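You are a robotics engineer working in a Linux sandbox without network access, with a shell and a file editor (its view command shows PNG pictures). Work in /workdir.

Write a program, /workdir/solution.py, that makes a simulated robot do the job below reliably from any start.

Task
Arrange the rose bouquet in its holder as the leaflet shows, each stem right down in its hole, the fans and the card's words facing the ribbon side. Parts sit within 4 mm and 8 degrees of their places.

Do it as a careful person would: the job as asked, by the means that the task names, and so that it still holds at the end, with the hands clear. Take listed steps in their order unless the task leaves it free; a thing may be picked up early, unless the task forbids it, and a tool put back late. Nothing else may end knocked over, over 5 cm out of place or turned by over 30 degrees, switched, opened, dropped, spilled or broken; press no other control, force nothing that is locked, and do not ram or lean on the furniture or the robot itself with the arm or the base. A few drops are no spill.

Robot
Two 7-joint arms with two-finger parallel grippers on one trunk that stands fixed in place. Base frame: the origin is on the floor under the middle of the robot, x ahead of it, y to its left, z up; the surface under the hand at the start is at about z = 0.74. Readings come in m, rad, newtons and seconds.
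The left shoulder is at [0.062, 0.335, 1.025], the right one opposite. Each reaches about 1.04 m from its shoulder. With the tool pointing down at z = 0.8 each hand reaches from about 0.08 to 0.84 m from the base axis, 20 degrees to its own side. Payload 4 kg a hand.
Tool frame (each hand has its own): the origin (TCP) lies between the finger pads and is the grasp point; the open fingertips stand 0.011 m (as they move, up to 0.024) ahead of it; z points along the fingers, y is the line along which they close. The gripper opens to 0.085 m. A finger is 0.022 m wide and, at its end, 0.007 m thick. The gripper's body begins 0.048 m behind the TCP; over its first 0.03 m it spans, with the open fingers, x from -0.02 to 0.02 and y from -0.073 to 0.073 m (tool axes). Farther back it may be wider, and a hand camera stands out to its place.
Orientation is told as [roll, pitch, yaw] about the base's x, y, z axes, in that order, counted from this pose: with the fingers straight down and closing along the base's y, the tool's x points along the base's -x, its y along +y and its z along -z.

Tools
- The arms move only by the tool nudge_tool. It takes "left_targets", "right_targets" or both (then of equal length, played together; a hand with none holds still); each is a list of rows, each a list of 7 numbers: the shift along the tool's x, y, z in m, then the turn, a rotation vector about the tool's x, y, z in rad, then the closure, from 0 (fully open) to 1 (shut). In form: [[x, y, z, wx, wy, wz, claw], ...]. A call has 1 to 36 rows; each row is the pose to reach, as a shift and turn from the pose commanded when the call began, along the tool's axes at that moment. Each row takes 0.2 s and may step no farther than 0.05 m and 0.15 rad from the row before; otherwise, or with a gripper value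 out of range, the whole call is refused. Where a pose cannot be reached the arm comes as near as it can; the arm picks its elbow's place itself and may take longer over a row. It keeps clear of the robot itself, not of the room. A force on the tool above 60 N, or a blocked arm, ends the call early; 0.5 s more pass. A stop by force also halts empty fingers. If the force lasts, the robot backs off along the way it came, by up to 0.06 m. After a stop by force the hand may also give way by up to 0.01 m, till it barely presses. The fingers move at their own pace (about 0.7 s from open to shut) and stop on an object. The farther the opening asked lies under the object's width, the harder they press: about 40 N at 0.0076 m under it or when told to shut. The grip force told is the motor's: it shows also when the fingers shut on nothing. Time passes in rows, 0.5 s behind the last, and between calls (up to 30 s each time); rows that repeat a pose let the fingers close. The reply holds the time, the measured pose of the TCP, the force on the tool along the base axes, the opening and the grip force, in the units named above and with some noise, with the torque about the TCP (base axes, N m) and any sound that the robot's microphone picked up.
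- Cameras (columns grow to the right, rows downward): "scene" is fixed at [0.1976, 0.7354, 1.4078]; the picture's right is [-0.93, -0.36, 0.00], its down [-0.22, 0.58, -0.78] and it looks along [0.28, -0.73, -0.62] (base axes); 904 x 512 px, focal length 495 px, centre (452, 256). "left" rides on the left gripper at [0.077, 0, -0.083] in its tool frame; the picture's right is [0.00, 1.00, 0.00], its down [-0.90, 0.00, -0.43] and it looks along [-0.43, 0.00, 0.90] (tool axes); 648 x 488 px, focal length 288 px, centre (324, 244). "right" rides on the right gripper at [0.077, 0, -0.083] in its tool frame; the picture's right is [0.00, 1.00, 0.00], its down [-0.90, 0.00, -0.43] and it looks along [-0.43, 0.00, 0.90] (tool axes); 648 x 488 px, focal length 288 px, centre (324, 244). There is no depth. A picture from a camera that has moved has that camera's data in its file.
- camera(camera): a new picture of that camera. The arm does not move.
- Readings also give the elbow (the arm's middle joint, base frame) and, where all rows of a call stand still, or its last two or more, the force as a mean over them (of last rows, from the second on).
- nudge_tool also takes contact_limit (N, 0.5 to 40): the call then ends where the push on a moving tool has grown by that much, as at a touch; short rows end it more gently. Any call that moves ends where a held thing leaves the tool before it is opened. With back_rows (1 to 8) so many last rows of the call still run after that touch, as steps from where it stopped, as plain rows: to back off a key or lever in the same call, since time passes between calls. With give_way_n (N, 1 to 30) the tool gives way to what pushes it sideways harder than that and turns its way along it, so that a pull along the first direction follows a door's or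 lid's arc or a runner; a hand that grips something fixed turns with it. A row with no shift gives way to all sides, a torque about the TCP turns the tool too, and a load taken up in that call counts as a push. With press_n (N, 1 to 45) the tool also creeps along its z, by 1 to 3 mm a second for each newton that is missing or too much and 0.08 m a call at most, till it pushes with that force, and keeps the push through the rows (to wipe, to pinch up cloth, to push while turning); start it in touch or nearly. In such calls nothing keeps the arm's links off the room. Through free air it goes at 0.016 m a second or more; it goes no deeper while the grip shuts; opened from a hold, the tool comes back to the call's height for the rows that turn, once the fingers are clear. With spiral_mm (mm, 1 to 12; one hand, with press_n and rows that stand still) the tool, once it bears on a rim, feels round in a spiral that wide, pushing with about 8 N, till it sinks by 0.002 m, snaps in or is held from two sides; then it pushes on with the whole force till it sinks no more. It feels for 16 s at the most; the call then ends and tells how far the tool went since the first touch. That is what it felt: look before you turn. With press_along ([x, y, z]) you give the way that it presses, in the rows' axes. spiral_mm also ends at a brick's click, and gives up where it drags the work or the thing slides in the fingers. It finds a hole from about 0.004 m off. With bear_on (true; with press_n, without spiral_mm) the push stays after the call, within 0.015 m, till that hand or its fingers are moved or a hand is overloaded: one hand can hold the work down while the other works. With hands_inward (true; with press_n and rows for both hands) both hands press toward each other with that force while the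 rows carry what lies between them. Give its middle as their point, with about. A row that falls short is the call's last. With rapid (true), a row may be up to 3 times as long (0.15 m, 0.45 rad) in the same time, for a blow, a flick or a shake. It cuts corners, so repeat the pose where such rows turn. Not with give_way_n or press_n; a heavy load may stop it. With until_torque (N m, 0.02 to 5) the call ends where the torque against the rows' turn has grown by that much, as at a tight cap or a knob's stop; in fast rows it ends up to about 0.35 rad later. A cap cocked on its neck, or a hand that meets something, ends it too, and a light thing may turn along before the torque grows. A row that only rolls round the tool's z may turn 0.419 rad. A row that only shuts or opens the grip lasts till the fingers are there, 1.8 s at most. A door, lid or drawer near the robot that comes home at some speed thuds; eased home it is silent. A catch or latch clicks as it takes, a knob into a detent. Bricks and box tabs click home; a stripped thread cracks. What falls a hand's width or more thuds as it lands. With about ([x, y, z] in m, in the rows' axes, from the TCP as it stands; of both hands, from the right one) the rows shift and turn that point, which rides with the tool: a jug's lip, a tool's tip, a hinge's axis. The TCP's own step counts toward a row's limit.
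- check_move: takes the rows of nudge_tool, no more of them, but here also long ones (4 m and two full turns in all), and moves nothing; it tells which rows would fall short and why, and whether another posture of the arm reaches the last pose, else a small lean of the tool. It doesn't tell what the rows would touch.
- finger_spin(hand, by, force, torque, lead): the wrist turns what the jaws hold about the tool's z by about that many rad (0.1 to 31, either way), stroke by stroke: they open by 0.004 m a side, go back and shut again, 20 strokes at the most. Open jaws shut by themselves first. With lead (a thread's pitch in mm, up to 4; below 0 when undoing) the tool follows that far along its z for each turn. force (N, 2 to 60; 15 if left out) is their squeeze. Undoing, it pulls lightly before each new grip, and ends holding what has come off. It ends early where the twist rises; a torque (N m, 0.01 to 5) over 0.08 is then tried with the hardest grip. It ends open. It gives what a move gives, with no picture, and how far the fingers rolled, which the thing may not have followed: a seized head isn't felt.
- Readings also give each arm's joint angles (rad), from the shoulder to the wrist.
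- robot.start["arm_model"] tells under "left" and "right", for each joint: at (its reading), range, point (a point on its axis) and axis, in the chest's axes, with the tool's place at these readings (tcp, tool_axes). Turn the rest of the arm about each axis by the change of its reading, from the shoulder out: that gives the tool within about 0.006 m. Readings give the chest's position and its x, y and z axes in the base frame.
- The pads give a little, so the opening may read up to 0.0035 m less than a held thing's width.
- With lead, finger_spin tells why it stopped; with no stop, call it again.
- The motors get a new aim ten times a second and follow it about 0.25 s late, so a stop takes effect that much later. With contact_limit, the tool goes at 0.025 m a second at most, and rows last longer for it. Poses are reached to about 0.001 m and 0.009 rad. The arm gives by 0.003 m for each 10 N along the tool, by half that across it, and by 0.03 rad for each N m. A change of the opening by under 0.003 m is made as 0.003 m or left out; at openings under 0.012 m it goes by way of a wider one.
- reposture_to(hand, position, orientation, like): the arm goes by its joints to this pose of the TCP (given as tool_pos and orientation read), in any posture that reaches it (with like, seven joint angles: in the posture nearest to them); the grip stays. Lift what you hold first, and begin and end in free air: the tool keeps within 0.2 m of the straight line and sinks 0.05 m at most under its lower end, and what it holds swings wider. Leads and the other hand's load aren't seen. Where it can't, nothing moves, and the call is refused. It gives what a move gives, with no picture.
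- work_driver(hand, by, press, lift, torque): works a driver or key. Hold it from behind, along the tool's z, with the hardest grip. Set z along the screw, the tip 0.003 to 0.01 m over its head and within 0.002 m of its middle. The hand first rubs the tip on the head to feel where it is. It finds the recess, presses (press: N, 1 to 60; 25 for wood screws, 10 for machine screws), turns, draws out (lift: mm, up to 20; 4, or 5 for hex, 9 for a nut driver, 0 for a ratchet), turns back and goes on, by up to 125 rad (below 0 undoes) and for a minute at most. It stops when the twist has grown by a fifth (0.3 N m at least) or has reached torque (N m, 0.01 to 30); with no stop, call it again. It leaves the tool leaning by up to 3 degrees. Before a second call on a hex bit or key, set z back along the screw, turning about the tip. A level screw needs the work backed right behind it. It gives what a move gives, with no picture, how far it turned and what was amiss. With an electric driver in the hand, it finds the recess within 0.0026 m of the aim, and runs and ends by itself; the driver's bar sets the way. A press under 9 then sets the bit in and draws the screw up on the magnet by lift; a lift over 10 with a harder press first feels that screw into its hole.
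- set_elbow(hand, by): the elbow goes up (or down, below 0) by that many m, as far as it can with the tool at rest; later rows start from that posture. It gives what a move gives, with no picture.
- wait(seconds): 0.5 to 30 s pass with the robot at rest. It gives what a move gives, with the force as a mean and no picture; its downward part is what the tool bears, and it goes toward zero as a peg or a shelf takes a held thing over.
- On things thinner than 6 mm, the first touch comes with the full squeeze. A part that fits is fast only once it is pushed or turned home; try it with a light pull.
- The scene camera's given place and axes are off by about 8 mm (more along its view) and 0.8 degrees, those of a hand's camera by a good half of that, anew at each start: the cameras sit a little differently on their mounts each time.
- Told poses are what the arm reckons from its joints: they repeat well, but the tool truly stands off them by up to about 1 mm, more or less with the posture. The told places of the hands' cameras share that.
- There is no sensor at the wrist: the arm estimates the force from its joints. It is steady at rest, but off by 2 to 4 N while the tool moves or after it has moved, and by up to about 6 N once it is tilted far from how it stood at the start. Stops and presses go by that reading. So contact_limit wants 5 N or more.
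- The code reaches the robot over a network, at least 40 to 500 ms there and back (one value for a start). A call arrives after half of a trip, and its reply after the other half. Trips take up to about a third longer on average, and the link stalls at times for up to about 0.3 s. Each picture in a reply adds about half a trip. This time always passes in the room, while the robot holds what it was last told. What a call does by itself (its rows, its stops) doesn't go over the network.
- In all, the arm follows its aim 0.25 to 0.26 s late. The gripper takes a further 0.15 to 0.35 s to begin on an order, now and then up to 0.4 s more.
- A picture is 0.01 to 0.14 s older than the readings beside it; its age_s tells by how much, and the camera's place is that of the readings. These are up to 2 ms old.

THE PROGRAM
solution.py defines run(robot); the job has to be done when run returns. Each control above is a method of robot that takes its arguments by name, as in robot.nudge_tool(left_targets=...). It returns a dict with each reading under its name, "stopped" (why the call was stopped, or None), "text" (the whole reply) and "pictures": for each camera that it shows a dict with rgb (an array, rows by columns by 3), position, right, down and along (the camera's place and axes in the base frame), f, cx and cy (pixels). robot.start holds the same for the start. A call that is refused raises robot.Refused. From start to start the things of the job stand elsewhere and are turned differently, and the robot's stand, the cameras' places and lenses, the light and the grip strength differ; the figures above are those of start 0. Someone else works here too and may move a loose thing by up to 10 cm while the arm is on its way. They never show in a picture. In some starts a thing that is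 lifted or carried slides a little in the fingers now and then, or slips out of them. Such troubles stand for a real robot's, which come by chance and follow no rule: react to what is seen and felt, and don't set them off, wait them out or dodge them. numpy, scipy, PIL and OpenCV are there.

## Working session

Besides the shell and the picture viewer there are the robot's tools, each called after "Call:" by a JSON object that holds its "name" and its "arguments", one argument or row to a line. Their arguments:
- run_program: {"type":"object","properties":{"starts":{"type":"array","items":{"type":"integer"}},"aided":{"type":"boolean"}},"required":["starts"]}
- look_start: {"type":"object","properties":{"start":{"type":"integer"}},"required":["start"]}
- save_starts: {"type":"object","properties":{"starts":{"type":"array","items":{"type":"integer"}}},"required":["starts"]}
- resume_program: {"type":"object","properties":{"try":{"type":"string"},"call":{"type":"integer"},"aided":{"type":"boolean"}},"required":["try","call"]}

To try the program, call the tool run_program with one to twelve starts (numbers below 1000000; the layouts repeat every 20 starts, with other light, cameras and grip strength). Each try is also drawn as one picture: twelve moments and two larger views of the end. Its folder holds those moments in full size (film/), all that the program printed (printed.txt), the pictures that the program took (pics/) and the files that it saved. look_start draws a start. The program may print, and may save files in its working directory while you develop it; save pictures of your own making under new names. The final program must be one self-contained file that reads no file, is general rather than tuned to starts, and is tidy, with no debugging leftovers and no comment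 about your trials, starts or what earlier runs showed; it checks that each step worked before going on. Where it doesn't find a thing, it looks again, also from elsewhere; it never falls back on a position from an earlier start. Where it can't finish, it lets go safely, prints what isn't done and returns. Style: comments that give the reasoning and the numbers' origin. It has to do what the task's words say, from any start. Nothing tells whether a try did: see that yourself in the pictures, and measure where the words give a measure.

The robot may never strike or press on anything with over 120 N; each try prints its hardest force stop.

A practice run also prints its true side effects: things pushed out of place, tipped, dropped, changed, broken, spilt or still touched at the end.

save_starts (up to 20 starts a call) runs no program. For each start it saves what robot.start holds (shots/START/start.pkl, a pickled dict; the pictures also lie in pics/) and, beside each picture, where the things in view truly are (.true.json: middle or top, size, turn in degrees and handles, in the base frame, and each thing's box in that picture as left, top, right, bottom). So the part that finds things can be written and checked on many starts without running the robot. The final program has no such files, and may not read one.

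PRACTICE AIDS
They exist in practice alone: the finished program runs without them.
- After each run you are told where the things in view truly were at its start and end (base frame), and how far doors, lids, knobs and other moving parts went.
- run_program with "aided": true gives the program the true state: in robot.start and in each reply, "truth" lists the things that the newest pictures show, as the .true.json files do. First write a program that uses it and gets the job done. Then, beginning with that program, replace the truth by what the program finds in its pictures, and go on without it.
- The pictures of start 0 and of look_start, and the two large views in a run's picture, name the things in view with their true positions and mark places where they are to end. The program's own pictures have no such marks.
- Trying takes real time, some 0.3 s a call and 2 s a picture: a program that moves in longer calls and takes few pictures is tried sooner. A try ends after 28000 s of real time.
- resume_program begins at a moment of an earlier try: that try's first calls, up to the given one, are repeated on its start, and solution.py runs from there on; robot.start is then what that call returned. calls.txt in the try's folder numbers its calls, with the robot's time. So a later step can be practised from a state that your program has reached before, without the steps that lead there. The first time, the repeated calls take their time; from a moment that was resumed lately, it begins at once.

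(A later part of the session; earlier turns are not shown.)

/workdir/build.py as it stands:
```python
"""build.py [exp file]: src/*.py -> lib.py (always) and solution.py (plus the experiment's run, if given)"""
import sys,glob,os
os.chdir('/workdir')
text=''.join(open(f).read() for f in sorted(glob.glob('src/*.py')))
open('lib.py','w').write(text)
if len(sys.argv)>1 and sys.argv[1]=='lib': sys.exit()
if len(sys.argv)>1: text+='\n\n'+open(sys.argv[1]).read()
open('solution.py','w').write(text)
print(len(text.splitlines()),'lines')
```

Call:
{"name": "run_program", "arguments": {
  "starts": [0,1,2],
  "aided": true
}}

```text
start 0: the program crashed; ended at 14 s after 5 calls; force stops 0; side effects: none; picture: runs/008_start0/film.png
truly, at the start (base frame, m): bouquet holder middle [0.446, 0.008, 0.775], turned 178.0 degrees; low foam strip middle [0.357, 0.318, 0.77], turned 93.0 degrees; medium foam strip middle [0.433, 0.273, 0.78], turned -92.0 degrees; tall foam strip middle [0.507, 0.271, 0.79], turned -92.0 degrees; short rose middle [0.348, -0.2, 0.802], turned -90.0 degrees; short rose middle [0.35, -0.28, 0.802], turned -90.0 degrees; short rose middle [0.35, -0.358, 0.802], turned -90.0 degrees; short rose middle [0.491, -0.09, 0.794], turned -10.0 degrees; short rose middle [0.427, -0.28, 0.802], turned -90.0 degrees; short rose middle [0.438, -0.402, 0.763], turned 116.0 degrees; short rose middle [0.509, -0.15, 0.756], turned -45.0 degrees; short rose middle [0.503, -0.278, 0.802], turned -90.0 degrees; short rose middle [0.545, -0.334, 0.786], turned 94.0 degrees; eucalyptus sprig middle [0.589, -0.175, 0.766], turned 55.0 degrees; eucalyptus sprig middle [0.582, -0.276, 0.827], turned -92.0 degrees; card pick middle [0.576, -0.36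, 0.828], turned -90.0 degrees
truly, at the end (base frame, m): bouquet holder middle [0.446, 0.008, 0.775], turned 178.0 degrees; low foam strip middle [0.357, 0.318, 0.77], turned 93.0 degrees; medium foam strip middle [0.433, 0.273, 0.78], turned -92.0 degrees; tall foam strip middle [0.507, 0.271, 0.79], turned -92.0 degrees; short rose middle [0.348, -0.2, 0.802], turned -90.0 degrees; short rose middle [0.35, -0.28, 0.802], turned -90.0 degrees; short rose middle [0.35, -0.358, 0.802], turned -90.0 degrees; short rose middle [0.491, -0.09, 0.794], turned -10.0 degrees; short rose middle [0.427, -0.28, 0.802], turned -90.0 degrees; short rose middle [0.438, -0.402, 0.763], turned 116.0 degrees; short rose middle [0.509, -0.15, 0.756], turned -45.0 degrees; short rose middle [0.503, -0.278, 0.802], turned -90.0 degrees; short rose middle [0.545, -0.334, 0.786], turned 94.0 degrees; eucalyptus sprig middle [0.589, -0.175, 0.766], turned 55.0 degrees; eucalyptus sprig middle [0.582, -0.276, 0.827], turned -92.0 degrees; card pick middle [0.576, -0.36, 0.828], turned -90.0 degrees
Traceback (most recent call last):
  File "solution.py", line 541, in run
    tag[0]='R'; cell.look_round(cell.right,np.array([0.49,-0.27,0.78]),np.arange(8)*np.pi/4+0.2,60*DEG,0.40)
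                ~~~~~~~~~~~~~~~^^^^^^^^^^^^^^^^^^^^^^^^^^^^^^^^^^^^^^^^^^^^^^^^^^^^^^^^^^^^^^^^^^^^^^^^^^^^^
  File "solution.py", line 521, in look_round
    self.travel(arm, posture)
    ~~~~~~~~~~~^^^^^^^^^^^^^^
  File "solution.py", line 479, in travel
    arm.follow(way)
    ~~~~~~~~~~^^^^^
  File "solution.py", line 409, in follow
    if check[f"{self.side} hand would fall short"]:
       ~~~~~^^^^^^^^^^^^^^^^^^^^^^^^^^^^^^^^^^^^^^
KeyError: 'right hand would fall short'

start 1: the program crashed; ended at 9 s after 5 calls; force stops 0; side effects: none; picture: runs/008_start1/film.png
truly, at the start (base frame, m): bouquet holder middle [0.531, -0.079, 0.775], turned -110.0 degrees; low foam strip middle [0.388, 0.252, 0.77], turned -104.0 degrees; medium foam strip middle [0.459, 0.234, 0.78], turned -104.0 degrees; tall foam strip middle [0.531, 0.215, 0.79], turned -104.0 degrees; short rose middle [0.361, -0.294, 0.757], turned -156.0 degrees; short rose middle [0.399, -0.41, 0.802], turned -87.0 degrees; short rose middle [0.421, -0.478, 0.787], turned 126.0 degrees; short rose middle [0.466, -0.289, 0.766], turned 67.0 degrees; short rose middle [0.507, -0.363, 0.785], turned 6.0 degrees; short rose middle [0.534, -0.468, 0.783], turned -52.0 degrees; short rose middle [0.576, -0.232, 0.758], turned -35.0 degrees; short rose middle [0.558, -0.4, 0.802], turned -85.0 degrees; short rose middle [0.561, -0.481, 0.802], turned -87.0 degrees; eucalyptus sprig middle [0.623, -0.255, 0.755], turned 92.0 degrees; eucalyptus sprig middle [0.692, -0.305, 0.755], turned -27.0 degrees; card pick middle [0.633, -0.477, 0.828], turned -87.0 degrees
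truly, at the end (base frame, m): bouquet holder middle [0.531, -0.079, 0.775], turned -110.0 degrees; low foam strip middle [0.388, 0.252, 0.77], turned -104.0 degrees; medium foam strip middle [0.459, 0.234, 0.78], turned -104.0 degrees; tall foam strip middle [0.531, 0.215, 0.79], turned -104.0 degrees; short rose middle [0.361, -0.294, 0.757], turned -156.0 degrees; short rose middle [0.399, -0.41, 0.802], turned -87.0 degrees; short rose middle [0.421, -0.478, 0.787], turned 126.0 degrees; short rose middle [0.466, -0.289, 0.766], turned 67.0 degrees; short rose middle [0.507, -0.363, 0.785], turned 6.0 degrees; short rose middle [0.534, -0.468, 0.783], turned -52.0 degrees; short rose middle [0.576, -0.232, 0.758], turned -35.0 degrees; short rose middle [0.558, -0.4, 0.802], turned -85.0 degrees; short rose middle [0.561, -0.481, 0.802], turned -87.0 degrees; eucalyptus sprig middle [0.623, -0.255, 0.755], turned 92.0 degrees; eucalyptus sprig middle [0.692, -0.305, 0.755], turned -27.0 degrees; card pick middle [0.633, -0.477, 0.828], turned -87.0 degrees
Traceback (most recent call last):
  File "solution.py", line 541, in run
    tag[0]='R'; cell.look_round(cell.right,np.array([0.49,-0.27,0.78]),np.arange(8)*np.pi/4+0.2,60*DEG,0.40)
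                ~~~~~~~~~~~~~~~^^^^^^^^^^^^^^^^^^^^^^^^^^^^^^^^^^^^^^^^^^^^^^^^^^^^^^^^^^^^^^^^^^^^^^^^^^^^^
  File "solution.py", line 521, in look_round
    self.travel(arm, posture)
    ~~~~~~~~~~~^^^^^^^^^^^^^^
  File "solution.py", line 479, in travel
    arm.follow(way)
    ~~~~~~~~~~^^^^^
  File "solution.py", line 409, in follow
    if check[f"{self.side} hand would fall short"]:
       ~~~~~^^^^^^^^^^^^^^^^^^^^^^^^^^^^^^^^^^^^^^
KeyError: 'right hand would fall short'

start 2: the program crashed; ended at 14 s after 5 calls; force stops 0; side effects: none; picture: runs/008_start2/film.png
truly, at the start (base frame, m): bouquet holder middle [0.459, -0.029, 0.775], turned 116.0 degrees; low foam strip middle [0.351, 0.248, 0.77], turned -87.0 degrees; medium foam strip middle [0.425, 0.252, 0.78], turned -87.0 degrees; tall foam strip middle [0.499, 0.256, 0.79], turned -87.0 degrees; short rose middle [0.318, -0.223, 0.768], turned -177.0 degrees; short rose middle [0.35, -0.33, 0.802], turned -90.0 degrees; short rose middle [0.35, -0.408, 0.802], turned -90.0 degrees; short rose middle [0.425, -0.206, 0.756], turned -132.0 degrees; short rose middle [0.423, -0.33, 0.802], turned -90.0 degrees; short rose middle [0.423, -0.408, 0.802], turned -90.0 degrees; short rose middle [0.492, -0.163, 0.756], turned -83.0 degrees; short rose middle [0.503, -0.331, 0.802], turned -90.0 degrees; short rose middle [0.531, -0.507, 0.755], turned -82.0 degrees; eucalyptus sprig middle [0.625, -0.207, 0.755], turned -173.0 degrees; eucalyptus sprig middle [0.596, -0.289, 0.779], turned -58.0 degrees; card pick middle [0.576, -0.408, 0.828], turned -90.0 degrees
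truly, at the end (base frame, m): bouquet holder middle [0.459, -0.029, 0.775], turned 116.0 degrees; low foam strip middle [0.351, 0.248, 0.77], turned -87.0 degrees; medium foam strip middle [0.425, 0.252, 0.78], turned -87.0 degrees; tall foam strip middle [0.499, 0.256, 0.79], turned -87.0 degrees; short rose middle [0.318, -0.223, 0.768], turned -177.0 degrees; short rose middle [0.35, -0.33, 0.802], turned -90.0 degrees; short rose middle [0.35, -0.408, 0.802], turned -90.0 degrees; short rose middle [0.425, -0.206, 0.756], turned -132.0 degrees; short rose middle [0.423, -0.33, 0.802], turned -90.0 degrees; short rose middle [0.423, -0.408, 0.802], turned -90.0 degrees; short rose middle [0.492, -0.163, 0.756], turned -83.0 degrees; short rose middle [0.503, -0.331, 0.802], turned -90.0 degrees; short rose middle [0.531, -0.507, 0.755], turned -82.0 degrees; eucalyptus sprig middle [0.625, -0.207, 0.755], turned -173.0 degrees; eucalyptus sprig middle [0.596, -0.289, 0.779], turned -58.0 degrees; card pick middle [0.576, -0.408, 0.828], turned -90.0 degrees
Traceback (most recent call last):
  File "solution.py", line 541, in run
    tag[0]='R'; cell.look_round(cell.right,np.array([0.49,-0.27,0.78]),np.arange(8)*np.pi/4+0.2,60*DEG,0.40)
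                ~~~~~~~~~~~~~~~^^^^^^^^^^^^^^^^^^^^^^^^^^^^^^^^^^^^^^^^^^^^^^^^^^^^^^^^^^^^^^^^^^^^^^^^^^^^^
  File "solution.py", line 521, in look_round
    self.travel(arm, posture)
    ~~~~~~~~~~~^^^^^^^^^^^^^^
  File "solution.py", line 479, in travel
    arm.follow(way)
    ~~~~~~~~~~^^^^^
  File "solution.py", line 409, in follow
    if check[f"{self.side} hand would fall short"]:
       ~~~~~^^^^^^^^^^^^^^^^^^^^^^^^^^^^^^^^^^^^^^
KeyError: 'right hand would fall short'
```

```bash
cd /workdir && sed -i 's/if check\[f"{self.side} hand would fall short"\]:/if check.get(f"{self.side} hand would fall short"):/' src/c_arm.py && python3 build.py exp/collect.py; grep -rn "fall short" runs/003_start0/printed.txt | head -3 | cut -c1-400
```

```text
550 lines
129:{'stopped': None, 'text': 'left hand would fall short: row 1, 2 (row 1: joint 4 at its end (1 is at the shoulder); short by 0.131 m and 0.0 rad; another posture of the arm reaches the last pose)', 'left hand would fall short': 'row 1, 2 (row 1: joint 4 at its end (1 is at the shoulder); short by 0.131 m and 0.0 rad; another posture of the arm reaches the last pose)', 'truth': [{'name': 'bouque
```

Call:
{"name": "run_program", "arguments": {
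  "starts": [0,1,2],
  "aided": true
}}

```text
start 0: the program ran to its end; ended at 137 s after 98 calls; force stops 0; side effects: none; picture: runs/009_start0/film.png
truly, at the start (base frame, m): bouquet holder middle [0.446, 0.008, 0.775], turned 178.0 degrees; low foam strip middle [0.357, 0.318, 0.77], turned 93.0 degrees; medium foam strip middle [0.433, 0.273, 0.78], turned -92.0 degrees; tall foam strip middle [0.507, 0.271, 0.79], turned -92.0 degrees; short rose middle [0.348, -0.2, 0.802], turned -90.0 degrees; short rose middle [0.35, -0.28, 0.802], turned -90.0 degrees; short rose middle [0.35, -0.358, 0.802], turned -90.0 degrees; short rose middle [0.491, -0.09, 0.794], turned -10.0 degrees; short rose middle [0.427, -0.28, 0.802], turned -90.0 degrees; short rose middle [0.438, -0.402, 0.763], turned 116.0 degrees; short rose middle [0.509, -0.15, 0.756], turned -45.0 degrees; short rose middle [0.503, -0.278, 0.802], turned -90.0 degrees; short rose middle [0.545, -0.334, 0.786], turned 94.0 degrees; eucalyptus sprig middle [0.589, -0.175, 0.766], turned 55.0 degrees; eucalyptus sprig middle [0.582, -0.276, 0.827], turned -92.0 degrees; card pick middle [0.576, -0.36, 0.828], turned -90.0 degrees
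truly, at the end (base frame, m): bouquet holder middle [0.446, 0.008, 0.775], turned 178.0 degrees; low foam strip middle [0.357, 0.318, 0.77], turned 93.0 degrees; medium foam strip middle [0.433, 0.273, 0.78], turned -92.0 degrees; tall foam strip middle [0.507, 0.271, 0.79], turned -92.0 degrees; short rose middle [0.348, -0.2, 0.802], turned -90.0 degrees; short rose middle [0.35, -0.28, 0.802], turned -90.0 degrees; short rose middle [0.35, -0.358, 0.802], turned -90.0 degrees; short rose middle [0.491, -0.09, 0.794], turned -10.0 degrees; short rose middle [0.427, -0.28, 0.802], turned -90.0 degrees; short rose middle [0.438, -0.402, 0.763], turned 116.0 degrees; short rose middle [0.509, -0.15, 0.756], turned -45.0 degrees; short rose middle [0.503, -0.278, 0.802], turned -90.0 degrees; short rose middle [0.545, -0.334, 0.786], turned 94.0 degrees; eucalyptus sprig middle [0.589, -0.175, 0.766], turned 55.0 degrees; eucalyptus sprig middle [0.582, -0.276, 0.827], turned -92.0 degrees; card pick middle [0.576, -0.36, 0.828], turned -90.0 degrees
RRRRRRRRLLLLLLLLLLLLRRRR22222 75 23:16:03 136.5 {'nudge_tool': [32.0, 26.0, 112.0], 'reposture_to': [7.0, 8.0, 24.0]}

start 1: the program ran to its end; ended at 110 s after 99 calls; force stops 0; side effects: none; picture: runs/009_start1/film.png
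truly, at the start (base frame, m): bouquet holder middle [0.531, -0.079, 0.775], turned -110.0 degrees; low foam strip middle [0.388, 0.252, 0.77], turned -104.0 degrees; medium foam strip middle [0.459, 0.234, 0.78], turned -104.0 degrees; tall foam strip middle [0.531, 0.215, 0.79], turned -104.0 degrees; short rose middle [0.361, -0.294, 0.757], turned -156.0 degrees; short rose middle [0.399, -0.41, 0.802], turned -87.0 degrees; short rose middle [0.421, -0.478, 0.787], turned 126.0 degrees; short rose middle [0.466, -0.289, 0.766], turned 67.0 degrees; short rose middle [0.507, -0.363, 0.785], turned 6.0 degrees; short rose middle [0.534, -0.468, 0.783], turned -52.0 degrees; short rose middle [0.576, -0.232, 0.758], turned -35.0 degrees; short rose middle [0.558, -0.4, 0.802], turned -85.0 degrees; short rose middle [0.561, -0.481, 0.802], turned -87.0 degrees; eucalyptus sprig middle [0.623, -0.255, 0.755], turned 92.0 degrees; eucalyptus sprig middle [0.692, -0.305, 0.755], turned -27.0 degrees; card pick middle [0.633, -0.477, 0.828], turned -87.0 degrees
truly, at the end (base frame, m): bouquet holder middle [0.531, -0.079, 0.775], turned -110.0 degrees; low foam strip middle [0.388, 0.252, 0.77], turned -104.0 degrees; medium foam strip middle [0.459, 0.234, 0.78], turned -104.0 degrees; tall foam strip middle [0.531, 0.215, 0.79], turned -104.0 degrees; short rose middle [0.361, -0.294, 0.757], turned -156.0 degrees; short rose middle [0.399, -0.41, 0.802], turned -87.0 degrees; short rose middle [0.421, -0.478, 0.787], turned 126.0 degrees; short rose middle [0.466, -0.289, 0.766], turned 67.0 degrees; short rose middle [0.507, -0.363, 0.785], turned 6.0 degrees; short rose middle [0.534, -0.468, 0.783], turned -52.0 degrees; short rose middle [0.576, -0.232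, 0.758], turned -35.0 degrees; short rose middle [0.558, -0.4, 0.802], turned -85.0 degrees; short rose middle [0.561, -0.481, 0.802], turned -87.0 degrees; eucalyptus sprig middle [0.623, -0.255, 0.755], turned 92.0 degrees; eucalyptus sprig middle [0.692, -0.305, 0.755], turned -27.0 degrees; card pick middle [0.633, -0.477, 0.828], turned -87.0 degrees
RRRRRRRRLLLLLLLLLLLLRRRR22222 69 23:15:59 109.5 {'nudge_tool': [33.0, 24.0, 92.0], 'reposture_to': [6.0, 5.0, 17.0]}

start 2: the program ran to its end; ended at 138 s after 96 calls; force stops 0; side effects: none; picture: runs/009_start2/film.png
truly, at the start (base frame, m): bouquet holder middle [0.459, -0.029, 0.775], turned 116.0 degrees; low foam strip middle [0.351, 0.248, 0.77], turned -87.0 degrees; medium foam strip middle [0.425, 0.252, 0.78], turned -87.0 degrees; tall foam strip middle [0.499, 0.256, 0.79], turned -87.0 degrees; short rose middle [0.318, -0.223, 0.768], turned -177.0 degrees; short rose middle [0.35, -0.33, 0.802], turned -90.0 degrees; short rose middle [0.35, -0.408, 0.802], turned -90.0 degrees; short rose middle [0.425, -0.206, 0.756], turned -132.0 degrees; short rose middle [0.423, -0.33, 0.802], turned -90.0 degrees; short rose middle [0.423, -0.408, 0.802], turned -90.0 degrees; short rose middle [0.492, -0.163, 0.756], turned -83.0 degrees; short rose middle [0.503, -0.331, 0.802], turned -90.0 degrees; short rose middle [0.531, -0.507, 0.755], turned -82.0 degrees; eucalyptus sprig middle [0.625, -0.207, 0.755], turned -173.0 degrees; eucalyptus sprig middle [0.596, -0.289, 0.779], turned -58.0 degrees; card pick middle [0.576, -0.408, 0.828], turned -90.0 degrees
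truly, at the end (base frame, m): bouquet holder middle [0.459, -0.029, 0.775], turned 116.0 degrees; low foam strip middle [0.351, 0.248, 0.77], turned -87.0 degrees; medium foam strip middle [0.425, 0.252, 0.78], turned -87.0 degrees; tall foam strip middle [0.499, 0.256, 0.79], turned -87.0 degrees; short rose middle [0.318, -0.223, 0.768], turned -177.0 degrees; short rose middle [0.35, -0.33, 0.802], turned -90.0 degrees; short rose middle [0.35, -0.408, 0.802], turned -90.0 degrees; short rose middle [0.425, -0.206, 0.756], turned -132.0 degrees; short rose middle [0.423, -0.33, 0.802], turned -90.0 degrees; short rose middle [0.423, -0.408, 0.802], turned -90.0 degrees; short rose middle [0.492, -0.163, 0.756], turned -83.0 degrees; short rose middle [0.503, -0.331, 0.802], turned -90.0 degrees; short rose middle [0.531, -0.507, 0.755], turned -82.0 degrees; eucalyptus sprig middle [0.625, -0.207, 0.755], turned -173.0 degrees; eucalyptus sprig middle [0.596, -0.289, 0.779], turned -58.0 degrees; card pick middle [0.576, -0.408, 0.828], turned -90.0 degrees
RRRRRRRRLLLLLLLLLLLLRRRR22222 75 23:16:03 137.2 {'nudge_tool': [32.0, 26.0, 118.0], 'reposture_to': [5.0, 6.0, 20.0]}
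```

Call:
{"name": "run_program", "arguments": {
  "starts": [3,4,5,6,7,8,9,10,11],
  "aided": true
}}

```text
start 3: the program ran to its end; ended at 104 s after 98 calls; force stops 0; side effects: none; picture: runs/010_start3/film.png
truly, at the start (base frame, m): bouquet holder middle [0.544, -0.001, 0.775], turned -175.0 degrees; low foam strip middle [0.446, 0.253, 0.77], turned -87.0 degrees; medium foam strip middle [0.52, 0.256, 0.78], turned -87.0 degrees; tall foam strip middle [0.594, 0.26, 0.79], turned -87.0 degrees; short rose middle [0.412, -0.189, 0.756], turned -45.0 degrees; short rose middle [0.45, -0.28, 0.802], turned -90.0 degrees; short rose middle [0.53, -0.481, 0.755], turned -31.0 degrees; short rose middle [0.489, -0.21, 0.768], turned 159.0 degrees; short rose middle [0.527, -0.28, 0.802], turned -90.0 degrees; short rose middle [0.527, -0.358, 0.802], turned -90.0 degrees; short rose middle [0.62, -0.173, 0.763], turned 97.0 degrees; short rose middle [0.604, -0.281, 0.802], turned -90.0 degrees; short rose middle [0.642, -0.399, 0.763], turned -180.0 degrees; eucalyptus sprig middle [0.726, -0.133, 0.755], turned 8.0 degrees; eucalyptus sprig middle [0.731, -0.356, 0.755], turned 19.0 degrees; card pick middle [0.676, -0.359, 0.828], turned -90.0 degrees
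truly, at the end (base frame, m): bouquet holder middle [0.544, -0.001, 0.775], turned -175.0 degrees; low foam strip middle [0.446, 0.253, 0.77], turned -87.0 degrees; medium foam strip middle [0.52, 0.256, 0.78], turned -87.0 degrees; tall foam strip middle [0.594, 0.26, 0.79], turned -87.0 degrees; short rose middle [0.412, -0.189, 0.756], turned -45.0 degrees; short rose middle [0.45, -0.28, 0.802], turned -90.0 degrees; short rose middle [0.53, -0.481, 0.755], turned -31.0 degrees; short rose middle [0.489, -0.21, 0.768], turned 159.0 degrees; short rose middle [0.527, -0.28, 0.802], turned -90.0 degrees; short rose middle [0.527, -0.358, 0.802], turned -90.0 degrees; short rose middle [0.62, -0.173, 0.763], turned 97.0 degrees; short rose middle [0.604, -0.281, 0.802], turned -90.0 degrees; short rose middle [0.642, -0.399, 0.763], turned -180.0 degrees; eucalyptus sprig middle [0.726, -0.133, 0.755], turned 8.0 degrees; eucalyptus sprig middle [0.731, -0.356, 0.755], turned 19.0 degrees; card pick middle [0.676, -0.359, 0.828], turned -90.0 degrees
RRRRRRRRLLLLLLLLLLLLRRRR22222 98 23:19:44 103.7 {'nudge_tool': [33.0, 36.0, 90.0], 'reposture_to': [5.0, 9.0, 13.0]}

start 4: the program ran to its end; ended at 106 s after 99 calls; force stops 0; side effects: none; picture: runs/010_start4/film.png
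truly, at the start (base frame, m): bouquet holder middle [0.388, -0.081, 0.775], turned -163.0 degrees; low foam strip middle [0.307, 0.232, 0.77], turned -95.0 degrees; medium foam strip middle [0.381, 0.226, 0.78], turned -95.0 degrees; tall foam strip middle [0.455, 0.219, 0.79], turned -95.0 degrees; short rose middle [0.254, -0.284, 0.755], turned -20.0 degrees; short rose middle [0.3, -0.38, 0.802], turned -90.0 degrees; short rose middle [0.282, -0.508, 0.755], turned 126.0 degrees; short rose middle [0.378, -0.267, 0.768], turned 123.0 degrees; short rose middle [0.377, -0.38, 0.802], turned -90.0 degrees; short rose middle [0.377, -0.458, 0.802], turned -90.0 degrees; short rose middle [0.49, -0.325, 0.763], turned 170.0 degrees; short rose middle [0.453, -0.379, 0.802], turned -90.0 degrees; short rose middle [0.472, -0.513, 0.755], turned 81.0 degrees; eucalyptus sprig middle [0.586, -0.5, 0.755], turned -22.0 degrees; eucalyptus sprig middle [0.532, -0.378, 0.827], turned -90.0 degrees; card pick middle [0.526, -0.46, 0.828], turned -90.0 degrees
truly, at the end (base frame, m): bouquet holder middle [0.388, -0.081, 0.775], turned -163.0 degrees; low foam strip middle [0.307, 0.232, 0.77], turned -95.0 degrees; medium foam strip middle [0.381, 0.226, 0.78], turned -95.0 degrees; tall foam strip middle [0.455, 0.219, 0.79], turned -95.0 degrees; short rose middle [0.254, -0.284, 0.755], turned -20.0 degrees; short rose middle [0.3, -0.38, 0.802], turned -90.0 degrees; short rose middle [0.282, -0.508, 0.755], turned 126.0 degrees; short rose middle [0.378, -0.267, 0.768], turned 123.0 degrees; short rose middle [0.377, -0.38, 0.802], turned -90.0 degrees; short rose middle [0.377, -0.458, 0.802], turned -90.0 degrees; short rose middle [0.49, -0.325, 0.763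], turned 170.0 degrees; short rose middle [0.453, -0.379, 0.802], turned -90.0 degrees; short rose middle [0.472, -0.513, 0.755], turned 81.0 degrees; eucalyptus sprig middle [0.586, -0.5, 0.755], turned -22.0 degrees; eucalyptus sprig middle [0.532, -0.378, 0.827], turned -90.0 degrees; card pick middle [0.526, -0.46, 0.828], turned -90.0 degrees
RRRRRRRRLLLLLLLLLLLLRRRR22222 106 23:19:05 106.3 {'nudge_tool': [33.0, 40.0, 90.0], 'reposture_to': [6.0, 7.0, 16.0]}

start 5: the program ran to its end; ended at 102 s after 98 calls; force stops 0; side effects: none; picture: runs/010_start5/film.png
truly, at the start (base frame, m): bouquet holder middle [0.495, 0.103, 0.775], turned 7.0 degrees; low foam strip middle [0.32, 0.271, 0.77], turned 85.0 degrees; medium foam strip middle [0.427, 0.353, 0.78], turned -96.0 degrees; tall foam strip middle [0.528, 0.471, 0.789], turned 84.0 degrees; short rose middle [0.311, -0.096, 0.756], turned 98.0 degrees; short rose middle [0.344, -0.231, 0.802], turned -89.0 degrees; short rose middle [0.345, -0.309, 0.802], turned -89.0 degrees; short rose middle [0.419, -0.151, 0.802], turned -89.0 degrees; short rose middle [0.421, -0.23, 0.802], turned -89.0 degrees; short rose middle [0.454, -0.287, 0.764], turned 8.0 degrees; short rose middle [0.497, -0.15, 0.802], turned -89.0 degrees; short rose middle [0.498, -0.227, 0.802], turned -89.0 degrees; short rose middle [0.549, -0.408, 0.755], turned -8.0 degrees; eucalyptus sprig middle [0.558, -0.111, 0.766], turned 49.0 degrees; eucalyptus sprig middle [0.576, -0.226, 0.827], turned -89.0 degrees; card pick middle [0.571, -0.309, 0.828], turned -89.0 degrees
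truly, at the end (base frame, m): bouquet holder middle [0.495, 0.103, 0.775], turned 7.0 degrees; low foam strip middle [0.32, 0.271, 0.77], turned 85.0 degrees; medium foam strip middle [0.427, 0.353, 0.78], turned -96.0 degrees; tall foam strip middle [0.528, 0.471, 0.789], turned 84.0 degrees; short rose middle [0.311, -0.096, 0.756], turned 98.0 degrees; short rose middle [0.344, -0.231, 0.802], turned -89.0 degrees; short rose middle [0.345, -0.309, 0.802], turned -89.0 degrees; short rose middle [0.419, -0.151, 0.802], turned -89.0 degrees; short rose middle [0.421, -0.23, 0.802], turned -89.0 degrees; short rose middle [0.454, -0.287, 0.764], turned 8.0 degrees; short rose middle [0.497, -0.15, 0.802], turned -89.0 degrees; short rose middle [0.498, -0.227, 0.802], turned -89.0 degrees; short rose middle [0.549, -0.408, 0.755], turned -8.0 degrees; eucalyptus sprig middle [0.558, -0.111, 0.766], turned 49.0 degrees; eucalyptus sprig middle [0.576, -0.226, 0.827], turned -89.0 degrees; card pick middle [0.571, -0.309, 0.828], turned -89.0 degrees
RRRRRRRRLLLLLLLLLLLLRRRR22222 84 23:20:06 102.2 {'nudge_tool': [32.0, 29.0, 83.0], 'reposture_to': [7.0, 10.0, 19.0]}

start 6: the program ran to its end; ended at 163 s after 99 calls; force stops 0; side effects: none; picture: runs/010_start6/film.png
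truly, at the start (base frame, m): bouquet holder middle [0.522, -0.076, 0.775], turned -162.0 degrees; low foam strip middle [0.404, 0.219, 0.77], turned -98.0 degrees; medium foam strip middle [0.477, 0.176, 0.78], turned 87.0 degrees; tall foam strip middle [0.551, 0.2, 0.79], turned -98.0 degrees; short rose middle [0.356, -0.302, 0.76], turned -159.0 degrees; short rose middle [0.396, -0.38, 0.802], turned -90.0 degrees; short rose middle [0.369, -0.5, 0.758], turned 50.0 degrees; short rose middle [0.422, -0.301, 0.767], turned 17.0 degrees; short rose middle [0.474, -0.381, 0.802], turned -90.0 degrees; short rose middle [0.492, -0.482, 0.77], turned -2.0 degrees; short rose middle [0.535, -0.258, 0.763], turned -34.0 degrees; short rose middle [0.553, -0.381, 0.802], turned -90.0 degrees; short rose middle [0.552, -0.459, 0.802], turned -90.0 degrees; eucalyptus sprig middle [0.693, -0.284, 0.755], turned -4.0 degrees; eucalyptus sprig middle [0.686, -0.424, 0.755], turned 37.0 degrees; card pick middle [0.626, -0.459, 0.828], turned -90.0 degrees
truly, at the end (base frame, m): bouquet holder middle [0.522, -0.076, 0.775], turned -162.0 degrees; low foam strip middle [0.404, 0.219, 0.77], turned -98.0 degrees; medium foam strip middle [0.477, 0.176, 0.78], turned 87.0 degrees; tall foam strip middle [0.551, 0.2, 0.79], turned -98.0 degrees; short rose middle [0.356, -0.302, 0.76], turned -159.0 degrees; short rose middle [0.396, -0.38, 0.802], turned -90.0 degrees; short rose middle [0.369, -0.5, 0.758], turned 50.0 degrees; short rose middle [0.422, -0.301, 0.767], turned 17.0 degrees; short rose middle [0.474, -0.381, 0.802], turned -90.0 degrees; short rose middle [0.492, -0.482, 0.77], turned -2.0 degrees; short rose middle [0.535, -0.258, 0.763], turned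 -34.0 degrees; short rose middle [0.553, -0.381, 0.802], turned -90.0 degrees; short rose middle [0.552, -0.459, 0.802], turned -90.0 degrees; eucalyptus sprig middle [0.693, -0.284, 0.755], turned -4.0 degrees; eucalyptus sprig middle [0.686, -0.424, 0.755], turned 37.0 degrees; card pick middle [0.626, -0.459, 0.828], turned -90.0 degrees
RRRRRRRRLLLLLLLLLLLLRRRR22222 131 23:19:29 161.8 {'nudge_tool': [33.0, 49.0, 142.0], 'reposture_to': [6.0, 10.0, 20.0]}

start 7: the program ran to its end; ended at 132 s after 99 calls; force stops 0; side effects: none; picture: runs/010_start7/film.png
truly, at the start (base frame, m): bouquet holder middle [0.456, -0.069, 0.775], turned 164.0 degrees; low foam strip middle [0.318, 0.169, 0.77], turned -86.0 degrees; medium foam strip middle [0.412, 0.196, 0.78], turned -92.0 degrees; tall foam strip middle [0.492, 0.289, 0.79], turned 88.0 degrees; short rose middle [0.457, -0.231, 0.766], turned -8.0 degrees; short rose middle [0.389, -0.297, 0.763], turned -104.0 degrees; short rose middle [0.361, -0.413, 0.802], turned -90.0 degrees; short rose middle [0.436, -0.258, 0.802], turned -90.0 degrees; short rose middle [0.438, -0.332, 0.802], turned -90.0 degrees; short rose middle [0.434, -0.412, 0.802], turned -90.0 degrees; short rose middle [0.509, -0.253, 0.802], turned -93.0 degrees; short rose middle [0.543, -0.275, 0.805], turned -69.0 degrees; short rose middle [0.613, -0.4, 0.773], turned -85.0 degrees; eucalyptus sprig middle [0.581, -0.212, 0.758], turned -11.0 degrees; eucalyptus sprig middle [0.65, -0.329, 0.765], turned -62.0 degrees; card pick middle [0.587, -0.413, 0.828], turned -89.0 degrees
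truly, at the end (base frame, m): bouquet holder middle [0.456, -0.069, 0.775], turned 164.0 degrees; low foam strip middle [0.318, 0.169, 0.77], turned -86.0 degrees; medium foam strip middle [0.412, 0.196, 0.78], turned -92.0 degrees; tall foam strip middle [0.492, 0.289, 0.79], turned 88.0 degrees; short rose middle [0.457, -0.231, 0.766], turned -8.0 degrees; short rose middle [0.389, -0.297, 0.763], turned -104.0 degrees; short rose middle [0.361, -0.413, 0.802], turned -90.0 degrees; short rose middle [0.436, -0.258, 0.802], turned -90.0 degrees; short rose middle [0.438, -0.332, 0.802], turned -90.0 degrees; short rose middle [0.434, -0.412, 0.802], turned -90.0 degrees; short rose middle [0.509, -0.253, 0.802], turned -93.0 degrees; short rose middle [0.543, -0.275, 0.805], turned -69.0 degrees; short rose middle [0.613, -0.4, 0.773], turned -85.0 degrees; eucalyptus sprig middle [0.581, -0.212, 0.758], turned -11.0 degrees; eucalyptus sprig middle [0.65, -0.329, 0.765], turned -62.0 degrees; card pick middle [0.587, -0.413, 0.828], turned -89.0 degrees
RRRRRRRRLLLLLLLLLLLLRRRR22222 110 23:19:51 131.4 {'nudge_tool': [33.0, 38.0, 112.0], 'reposture_to': [6.0, 13.0, 19.0]}

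start 8: the program ran to its end; ended at 109 s after 98 calls; force stops 0; side effects: none; picture: runs/010_start8/film.png
truly, at the start (base frame, m): bouquet holder middle [0.46, 0.063, 0.775], turned 10.0 degrees; low foam strip middle [0.343, 0.341, 0.77], turned -89.0 degrees; medium foam strip middle [0.417, 0.341, 0.78], turned -89.0 degrees; tall foam strip middle [0.491, 0.342, 0.79], turned -89.0 degrees; short rose middle [0.306, -0.166, 0.755], turned 21.0 degrees; short rose middle [0.353, -0.277, 0.802], turned -84.0 degrees; short rose middle [0.361, -0.354, 0.802], turned -84.0 degrees; short rose middle [0.369, -0.063, 0.756], turned 86.0 degrees; short rose middle [0.43, -0.269, 0.802], turned -84.0 degrees; short rose middle [0.438, -0.347, 0.802], turned -84.0 degrees; short rose middle [0.501, -0.185, 0.802], turned -84.0 degrees; short rose middle [0.51, -0.259, 0.802], turned -81.0 degrees; short rose middle [0.531, -0.27, 0.805], turned -59.0 degrees; eucalyptus sprig middle [0.58, -0.175, 0.827], turned -84.0 degrees; eucalyptus sprig middle [0.587, -0.253, 0.827], turned -84.0 degrees; card pick middle [0.59, -0.332, 0.828], turned -84.0 degrees
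truly, at the end (base frame, m): bouquet holder middle [0.46, 0.063, 0.775], turned 10.0 degrees; low foam strip middle [0.343, 0.341, 0.77], turned -89.0 degrees; medium foam strip middle [0.417, 0.341, 0.78], turned -89.0 degrees; tall foam strip middle [0.491, 0.342, 0.79], turned -89.0 degrees; short rose middle [0.306, -0.166, 0.755], turned 21.0 degrees; short rose middle [0.353, -0.277, 0.802], turned -84.0 degrees; short rose middle [0.361, -0.354, 0.802], turned -84.0 degrees; short rose middle [0.369, -0.063, 0.756], turned 86.0 degrees; short rose middle [0.43, -0.269, 0.802], turned -84.0 degrees; short rose middle [0.438, -0.347, 0.802], turned -84.0 degrees; short rose middle [0.501, -0.185, 0.802], turned -84.0 degrees; short rose middle [0.51, -0.259, 0.802], turned -81.0 degrees; short rose middle [0.531, -0.27, 0.805], turned -59.0 degrees; eucalyptus sprig middle [0.58, -0.175, 0.827], turned -84.0 degrees; eucalyptus sprig middle [0.587, -0.253, 0.827], turned -84.0 degrees; card pick middle [0.59, -0.332, 0.828], turned -84.0 degrees
RRRRRRRRLLLLLLLLLLLLRRRR22222 115 23:19:14 108.7 {'nudge_tool': [32.0, 40.0, 90.0], 'reposture_to': [7.0, 12.0, 19.0]}

start 9: the program ran to its end; ended at 108 s after 98 calls; force stops 0; side effects: none; picture: runs/010_start9/film.png
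truly, at the start (base frame, m): bouquet holder middle [0.487, 0.152, 0.775], turned 3.0 degrees; low foam strip middle [0.311, 0.429, 0.768], turned 101.0 degrees; medium foam strip middle [0.428, 0.397, 0.78], turned -89.0 degrees; tall foam strip middle [0.502, 0.398, 0.79], turned -89.0 degrees; short rose middle [0.353, -0.062, 0.766], turned 84.0 degrees; short rose middle [0.385, -0.141, 0.765], turned 164.0 degrees; short rose middle [0.366, -0.323, 0.756], turned -88.0 degrees; short rose middle [0.425, -0.1, 0.802], turned -91.0 degrees; short rose middle [0.428, -0.179, 0.802], turned -93.0 degrees; short rose middle [0.452, -0.241, 0.768], turned 159.0 degrees; short rose middle [0.536, -0.042, 0.756], turned -57.0 degrees; short rose middle [0.503, -0.179, 0.802], turned -90.0 degrees; short rose middle [0.53, -0.275, 0.77], turned 161.0 degrees; eucalyptus sprig middle [0.626, -0.056, 0.755], turned -177.0 degrees; eucalyptus sprig middle [0.582, -0.179, 0.827], turned -90.0 degrees; card pick middle [0.581, -0.26, 0.828], turned -90.0 degrees
truly, at the end (base frame, m): bouquet holder middle [0.487, 0.152, 0.775], turned 3.0 degrees; low foam strip middle [0.311, 0.429, 0.768], turned 101.0 degrees; medium foam strip middle [0.428, 0.397, 0.78], turned -89.0 degrees; tall foam strip middle [0.502, 0.398, 0.79], turned -89.0 degrees; short rose middle [0.353, -0.062, 0.766], turned 84.0 degrees; short rose middle [0.385, -0.141, 0.765], turned 164.0 degrees; short rose middle [0.366, -0.323, 0.756], turned -88.0 degrees; short rose middle [0.425, -0.1, 0.802], turned -91.0 degrees; short rose middle [0.428, -0.179, 0.802], turned -93.0 degrees; short rose middle [0.452, -0.241, 0.768], turned 159.0 degrees; short rose middle [0.536, -0.042, 0.756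], turned -57.0 degrees; short rose middle [0.503, -0.179, 0.802], turned -90.0 degrees; short rose middle [0.53, -0.275, 0.77], turned 161.0 degrees; eucalyptus sprig middle [0.626, -0.056, 0.755], turned -177.0 degrees; eucalyptus sprig middle [0.582, -0.179, 0.827], turned -90.0 degrees; card pick middle [0.581, -0.26, 0.828], turned -90.0 degrees
RRRRRRRRLLLLLLLLLLLLRRRR22222 99 23:19:42 107.9 {'nudge_tool': [32.0, 36.0, 88.0], 'reposture_to': [7.0, 11.0, 20.0]}

start 10: the program ran to its end; ended at 138 s after 98 calls; force stops 0; side effects: none; picture: runs/010_start10/film.png
truly, at the start (base frame, m): bouquet holder middle [0.418, -0.008, 0.775], turned -82.0 degrees; low foam strip middle [0.335, 0.288, 0.77], turned -94.0 degrees; medium foam strip middle [0.408, 0.313, 0.78], turned 94.0 degrees; tall foam strip middle [0.483, 0.278, 0.79], turned -94.0 degrees; short rose middle [0.349, -0.228, 0.802], turned -86.0 degrees; short rose middle [0.355, -0.308, 0.802], turned -86.0 degrees; short rose middle [0.36, -0.385, 0.802], turned -86.0 degrees; short rose middle [0.426, -0.223, 0.802], turned -86.0 degrees; short rose middle [0.432, -0.303, 0.802], turned -86.0 degrees; short rose middle [0.451, -0.408, 0.767], turned -89.0 degrees; short rose middle [0.508, -0.148, 0.756], turned -166.0 degrees; short rose middle [0.508, -0.296, 0.802], turned -86.0 degrees; short rose middle [0.523, -0.423, 0.763], turned 142.0 degrees; eucalyptus sprig middle [0.632, -0.193, 0.755], turned 22.0 degrees; eucalyptus sprig middle [0.587, -0.291, 0.827], turned -86.0 degrees; card pick middle [0.586, -0.373, 0.828], turned -86.0 degrees
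truly, at the end (base frame, m): bouquet holder middle [0.418, -0.008, 0.775], turned -82.0 degrees; low foam strip middle [0.335, 0.288, 0.77], turned -94.0 degrees; medium foam strip middle [0.408, 0.313, 0.78], turned 94.0 degrees; tall foam strip middle [0.483, 0.278, 0.79], turned -94.0 degrees; short rose middle [0.349, -0.228, 0.802], turned -86.0 degrees; short rose middle [0.355, -0.308, 0.802], turned -86.0 degrees; short rose middle [0.36, -0.385, 0.802], turned -86.0 degrees; short rose middle [0.426, -0.223, 0.802], turned -86.0 degrees; short rose middle [0.432, -0.303, 0.802], turned -86.0 degrees; short rose middle [0.451, -0.408, 0.767], turned -89.0 degrees; short rose middle [0.508, -0.148, 0.756], turned -166.0 degrees; short rose middle [0.508, -0.296, 0.802], turned -86.0 degrees; short rose middle [0.523, -0.423, 0.763], turned 142.0 degrees; eucalyptus sprig middle [0.632, -0.193, 0.755], turned 22.0 degrees; eucalyptus sprig middle [0.587, -0.291, 0.827], turned -86.0 degrees; card pick middle [0.586, -0.373, 0.828], turned -86.0 degrees
RRRRRRRRLLLLLLLLLLLLRRRR22222 124 23:19:22 137.8 {'nudge_tool': [33.0, 45.0, 122.0], 'reposture_to': [5.0, 9.0, 16.0]}

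start 11: the program ran to its end; ended at 111 s after 99 calls; force stops 0; side effects: none; picture: runs/010_start11/film.png
truly, at the start (base frame, m): bouquet holder middle [0.374, 0.09, 0.775], turned -5.0 degrees; low foam strip middle [0.271, 0.437, 0.77], turned -92.0 degrees; medium foam strip middle [0.367, 0.443, 0.78], turned -101.0 degrees; tall foam strip middle [0.439, 0.429, 0.79], turned -101.0 degrees; short rose middle [0.298, -0.101, 0.802], turned -90.0 degrees; short rose middle [0.3, -0.18, 0.802], turned -90.0 degrees; short rose middle [0.3, -0.258, 0.802], turned -90.0 degrees; short rose middle [0.375, -0.101, 0.802], turned -90.0 degrees; short rose middle [0.377, -0.18, 0.802], turned -90.0 degrees; short rose middle [0.377, -0.258, 0.802], turned -90.0 degrees; short rose middle [0.452, -0.08, 0.774], turned -10.0 degrees; short rose middle [0.662, -0.116, 0.756], turned -96.0 degrees; short rose middle [0.649, -0.145, 0.759], turned -73.0 degrees; eucalyptus sprig middle [0.525, -0.067, 0.763], turned 94.0 degrees; eucalyptus sprig middle [0.503, -0.405, 0.755], turned -15.0 degrees; card pick middle [0.526, -0.259, 0.828], turned -90.0 degrees
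truly, at the end (base frame, m): bouquet holder middle [0.374, 0.09, 0.775], turned -5.0 degrees; low foam strip middle [0.271, 0.437, 0.77], turned -92.0 degrees; medium foam strip middle [0.367, 0.443, 0.78], turned -101.0 degrees; tall foam strip middle [0.439, 0.429, 0.79], turned -101.0 degrees; short rose middle [0.298, -0.101, 0.802], turned -90.0 degrees; short rose middle [0.3, -0.18, 0.802], turned -90.0 degrees; short rose middle [0.3, -0.258, 0.802], turned -90.0 degrees; short rose middle [0.375, -0.101, 0.802], turned -90.0 degrees; short rose middle [0.377, -0.18, 0.802], turned -90.0 degrees; short rose middle [0.377, -0.258, 0.802], turned -90.0 degrees; short rose middle [0.452, -0.08, 0.774], turned -10.0 degrees; short rose middle [0.662, -0.116, 0.756], turned -96.0 degrees; short rose middle [0.649, -0.145, 0.759], turned -73.0 degrees; eucalyptus sprig middle [0.525, -0.067, 0.763], turned 94.0 degrees; eucalyptus sprig middle [0.503, -0.405, 0.755], turned -15.0 degrees; card pick middle [0.526, -0.259, 0.828], turned -90.0 degrees
RRRRRRRRLLLLLLLLLLLLRRRR22222 100 23:19:50 110.7 {'nudge_tool': [32.0, 34.0, 89.0], 'reposture_to': [8.0, 10.0, 21.0]}
```

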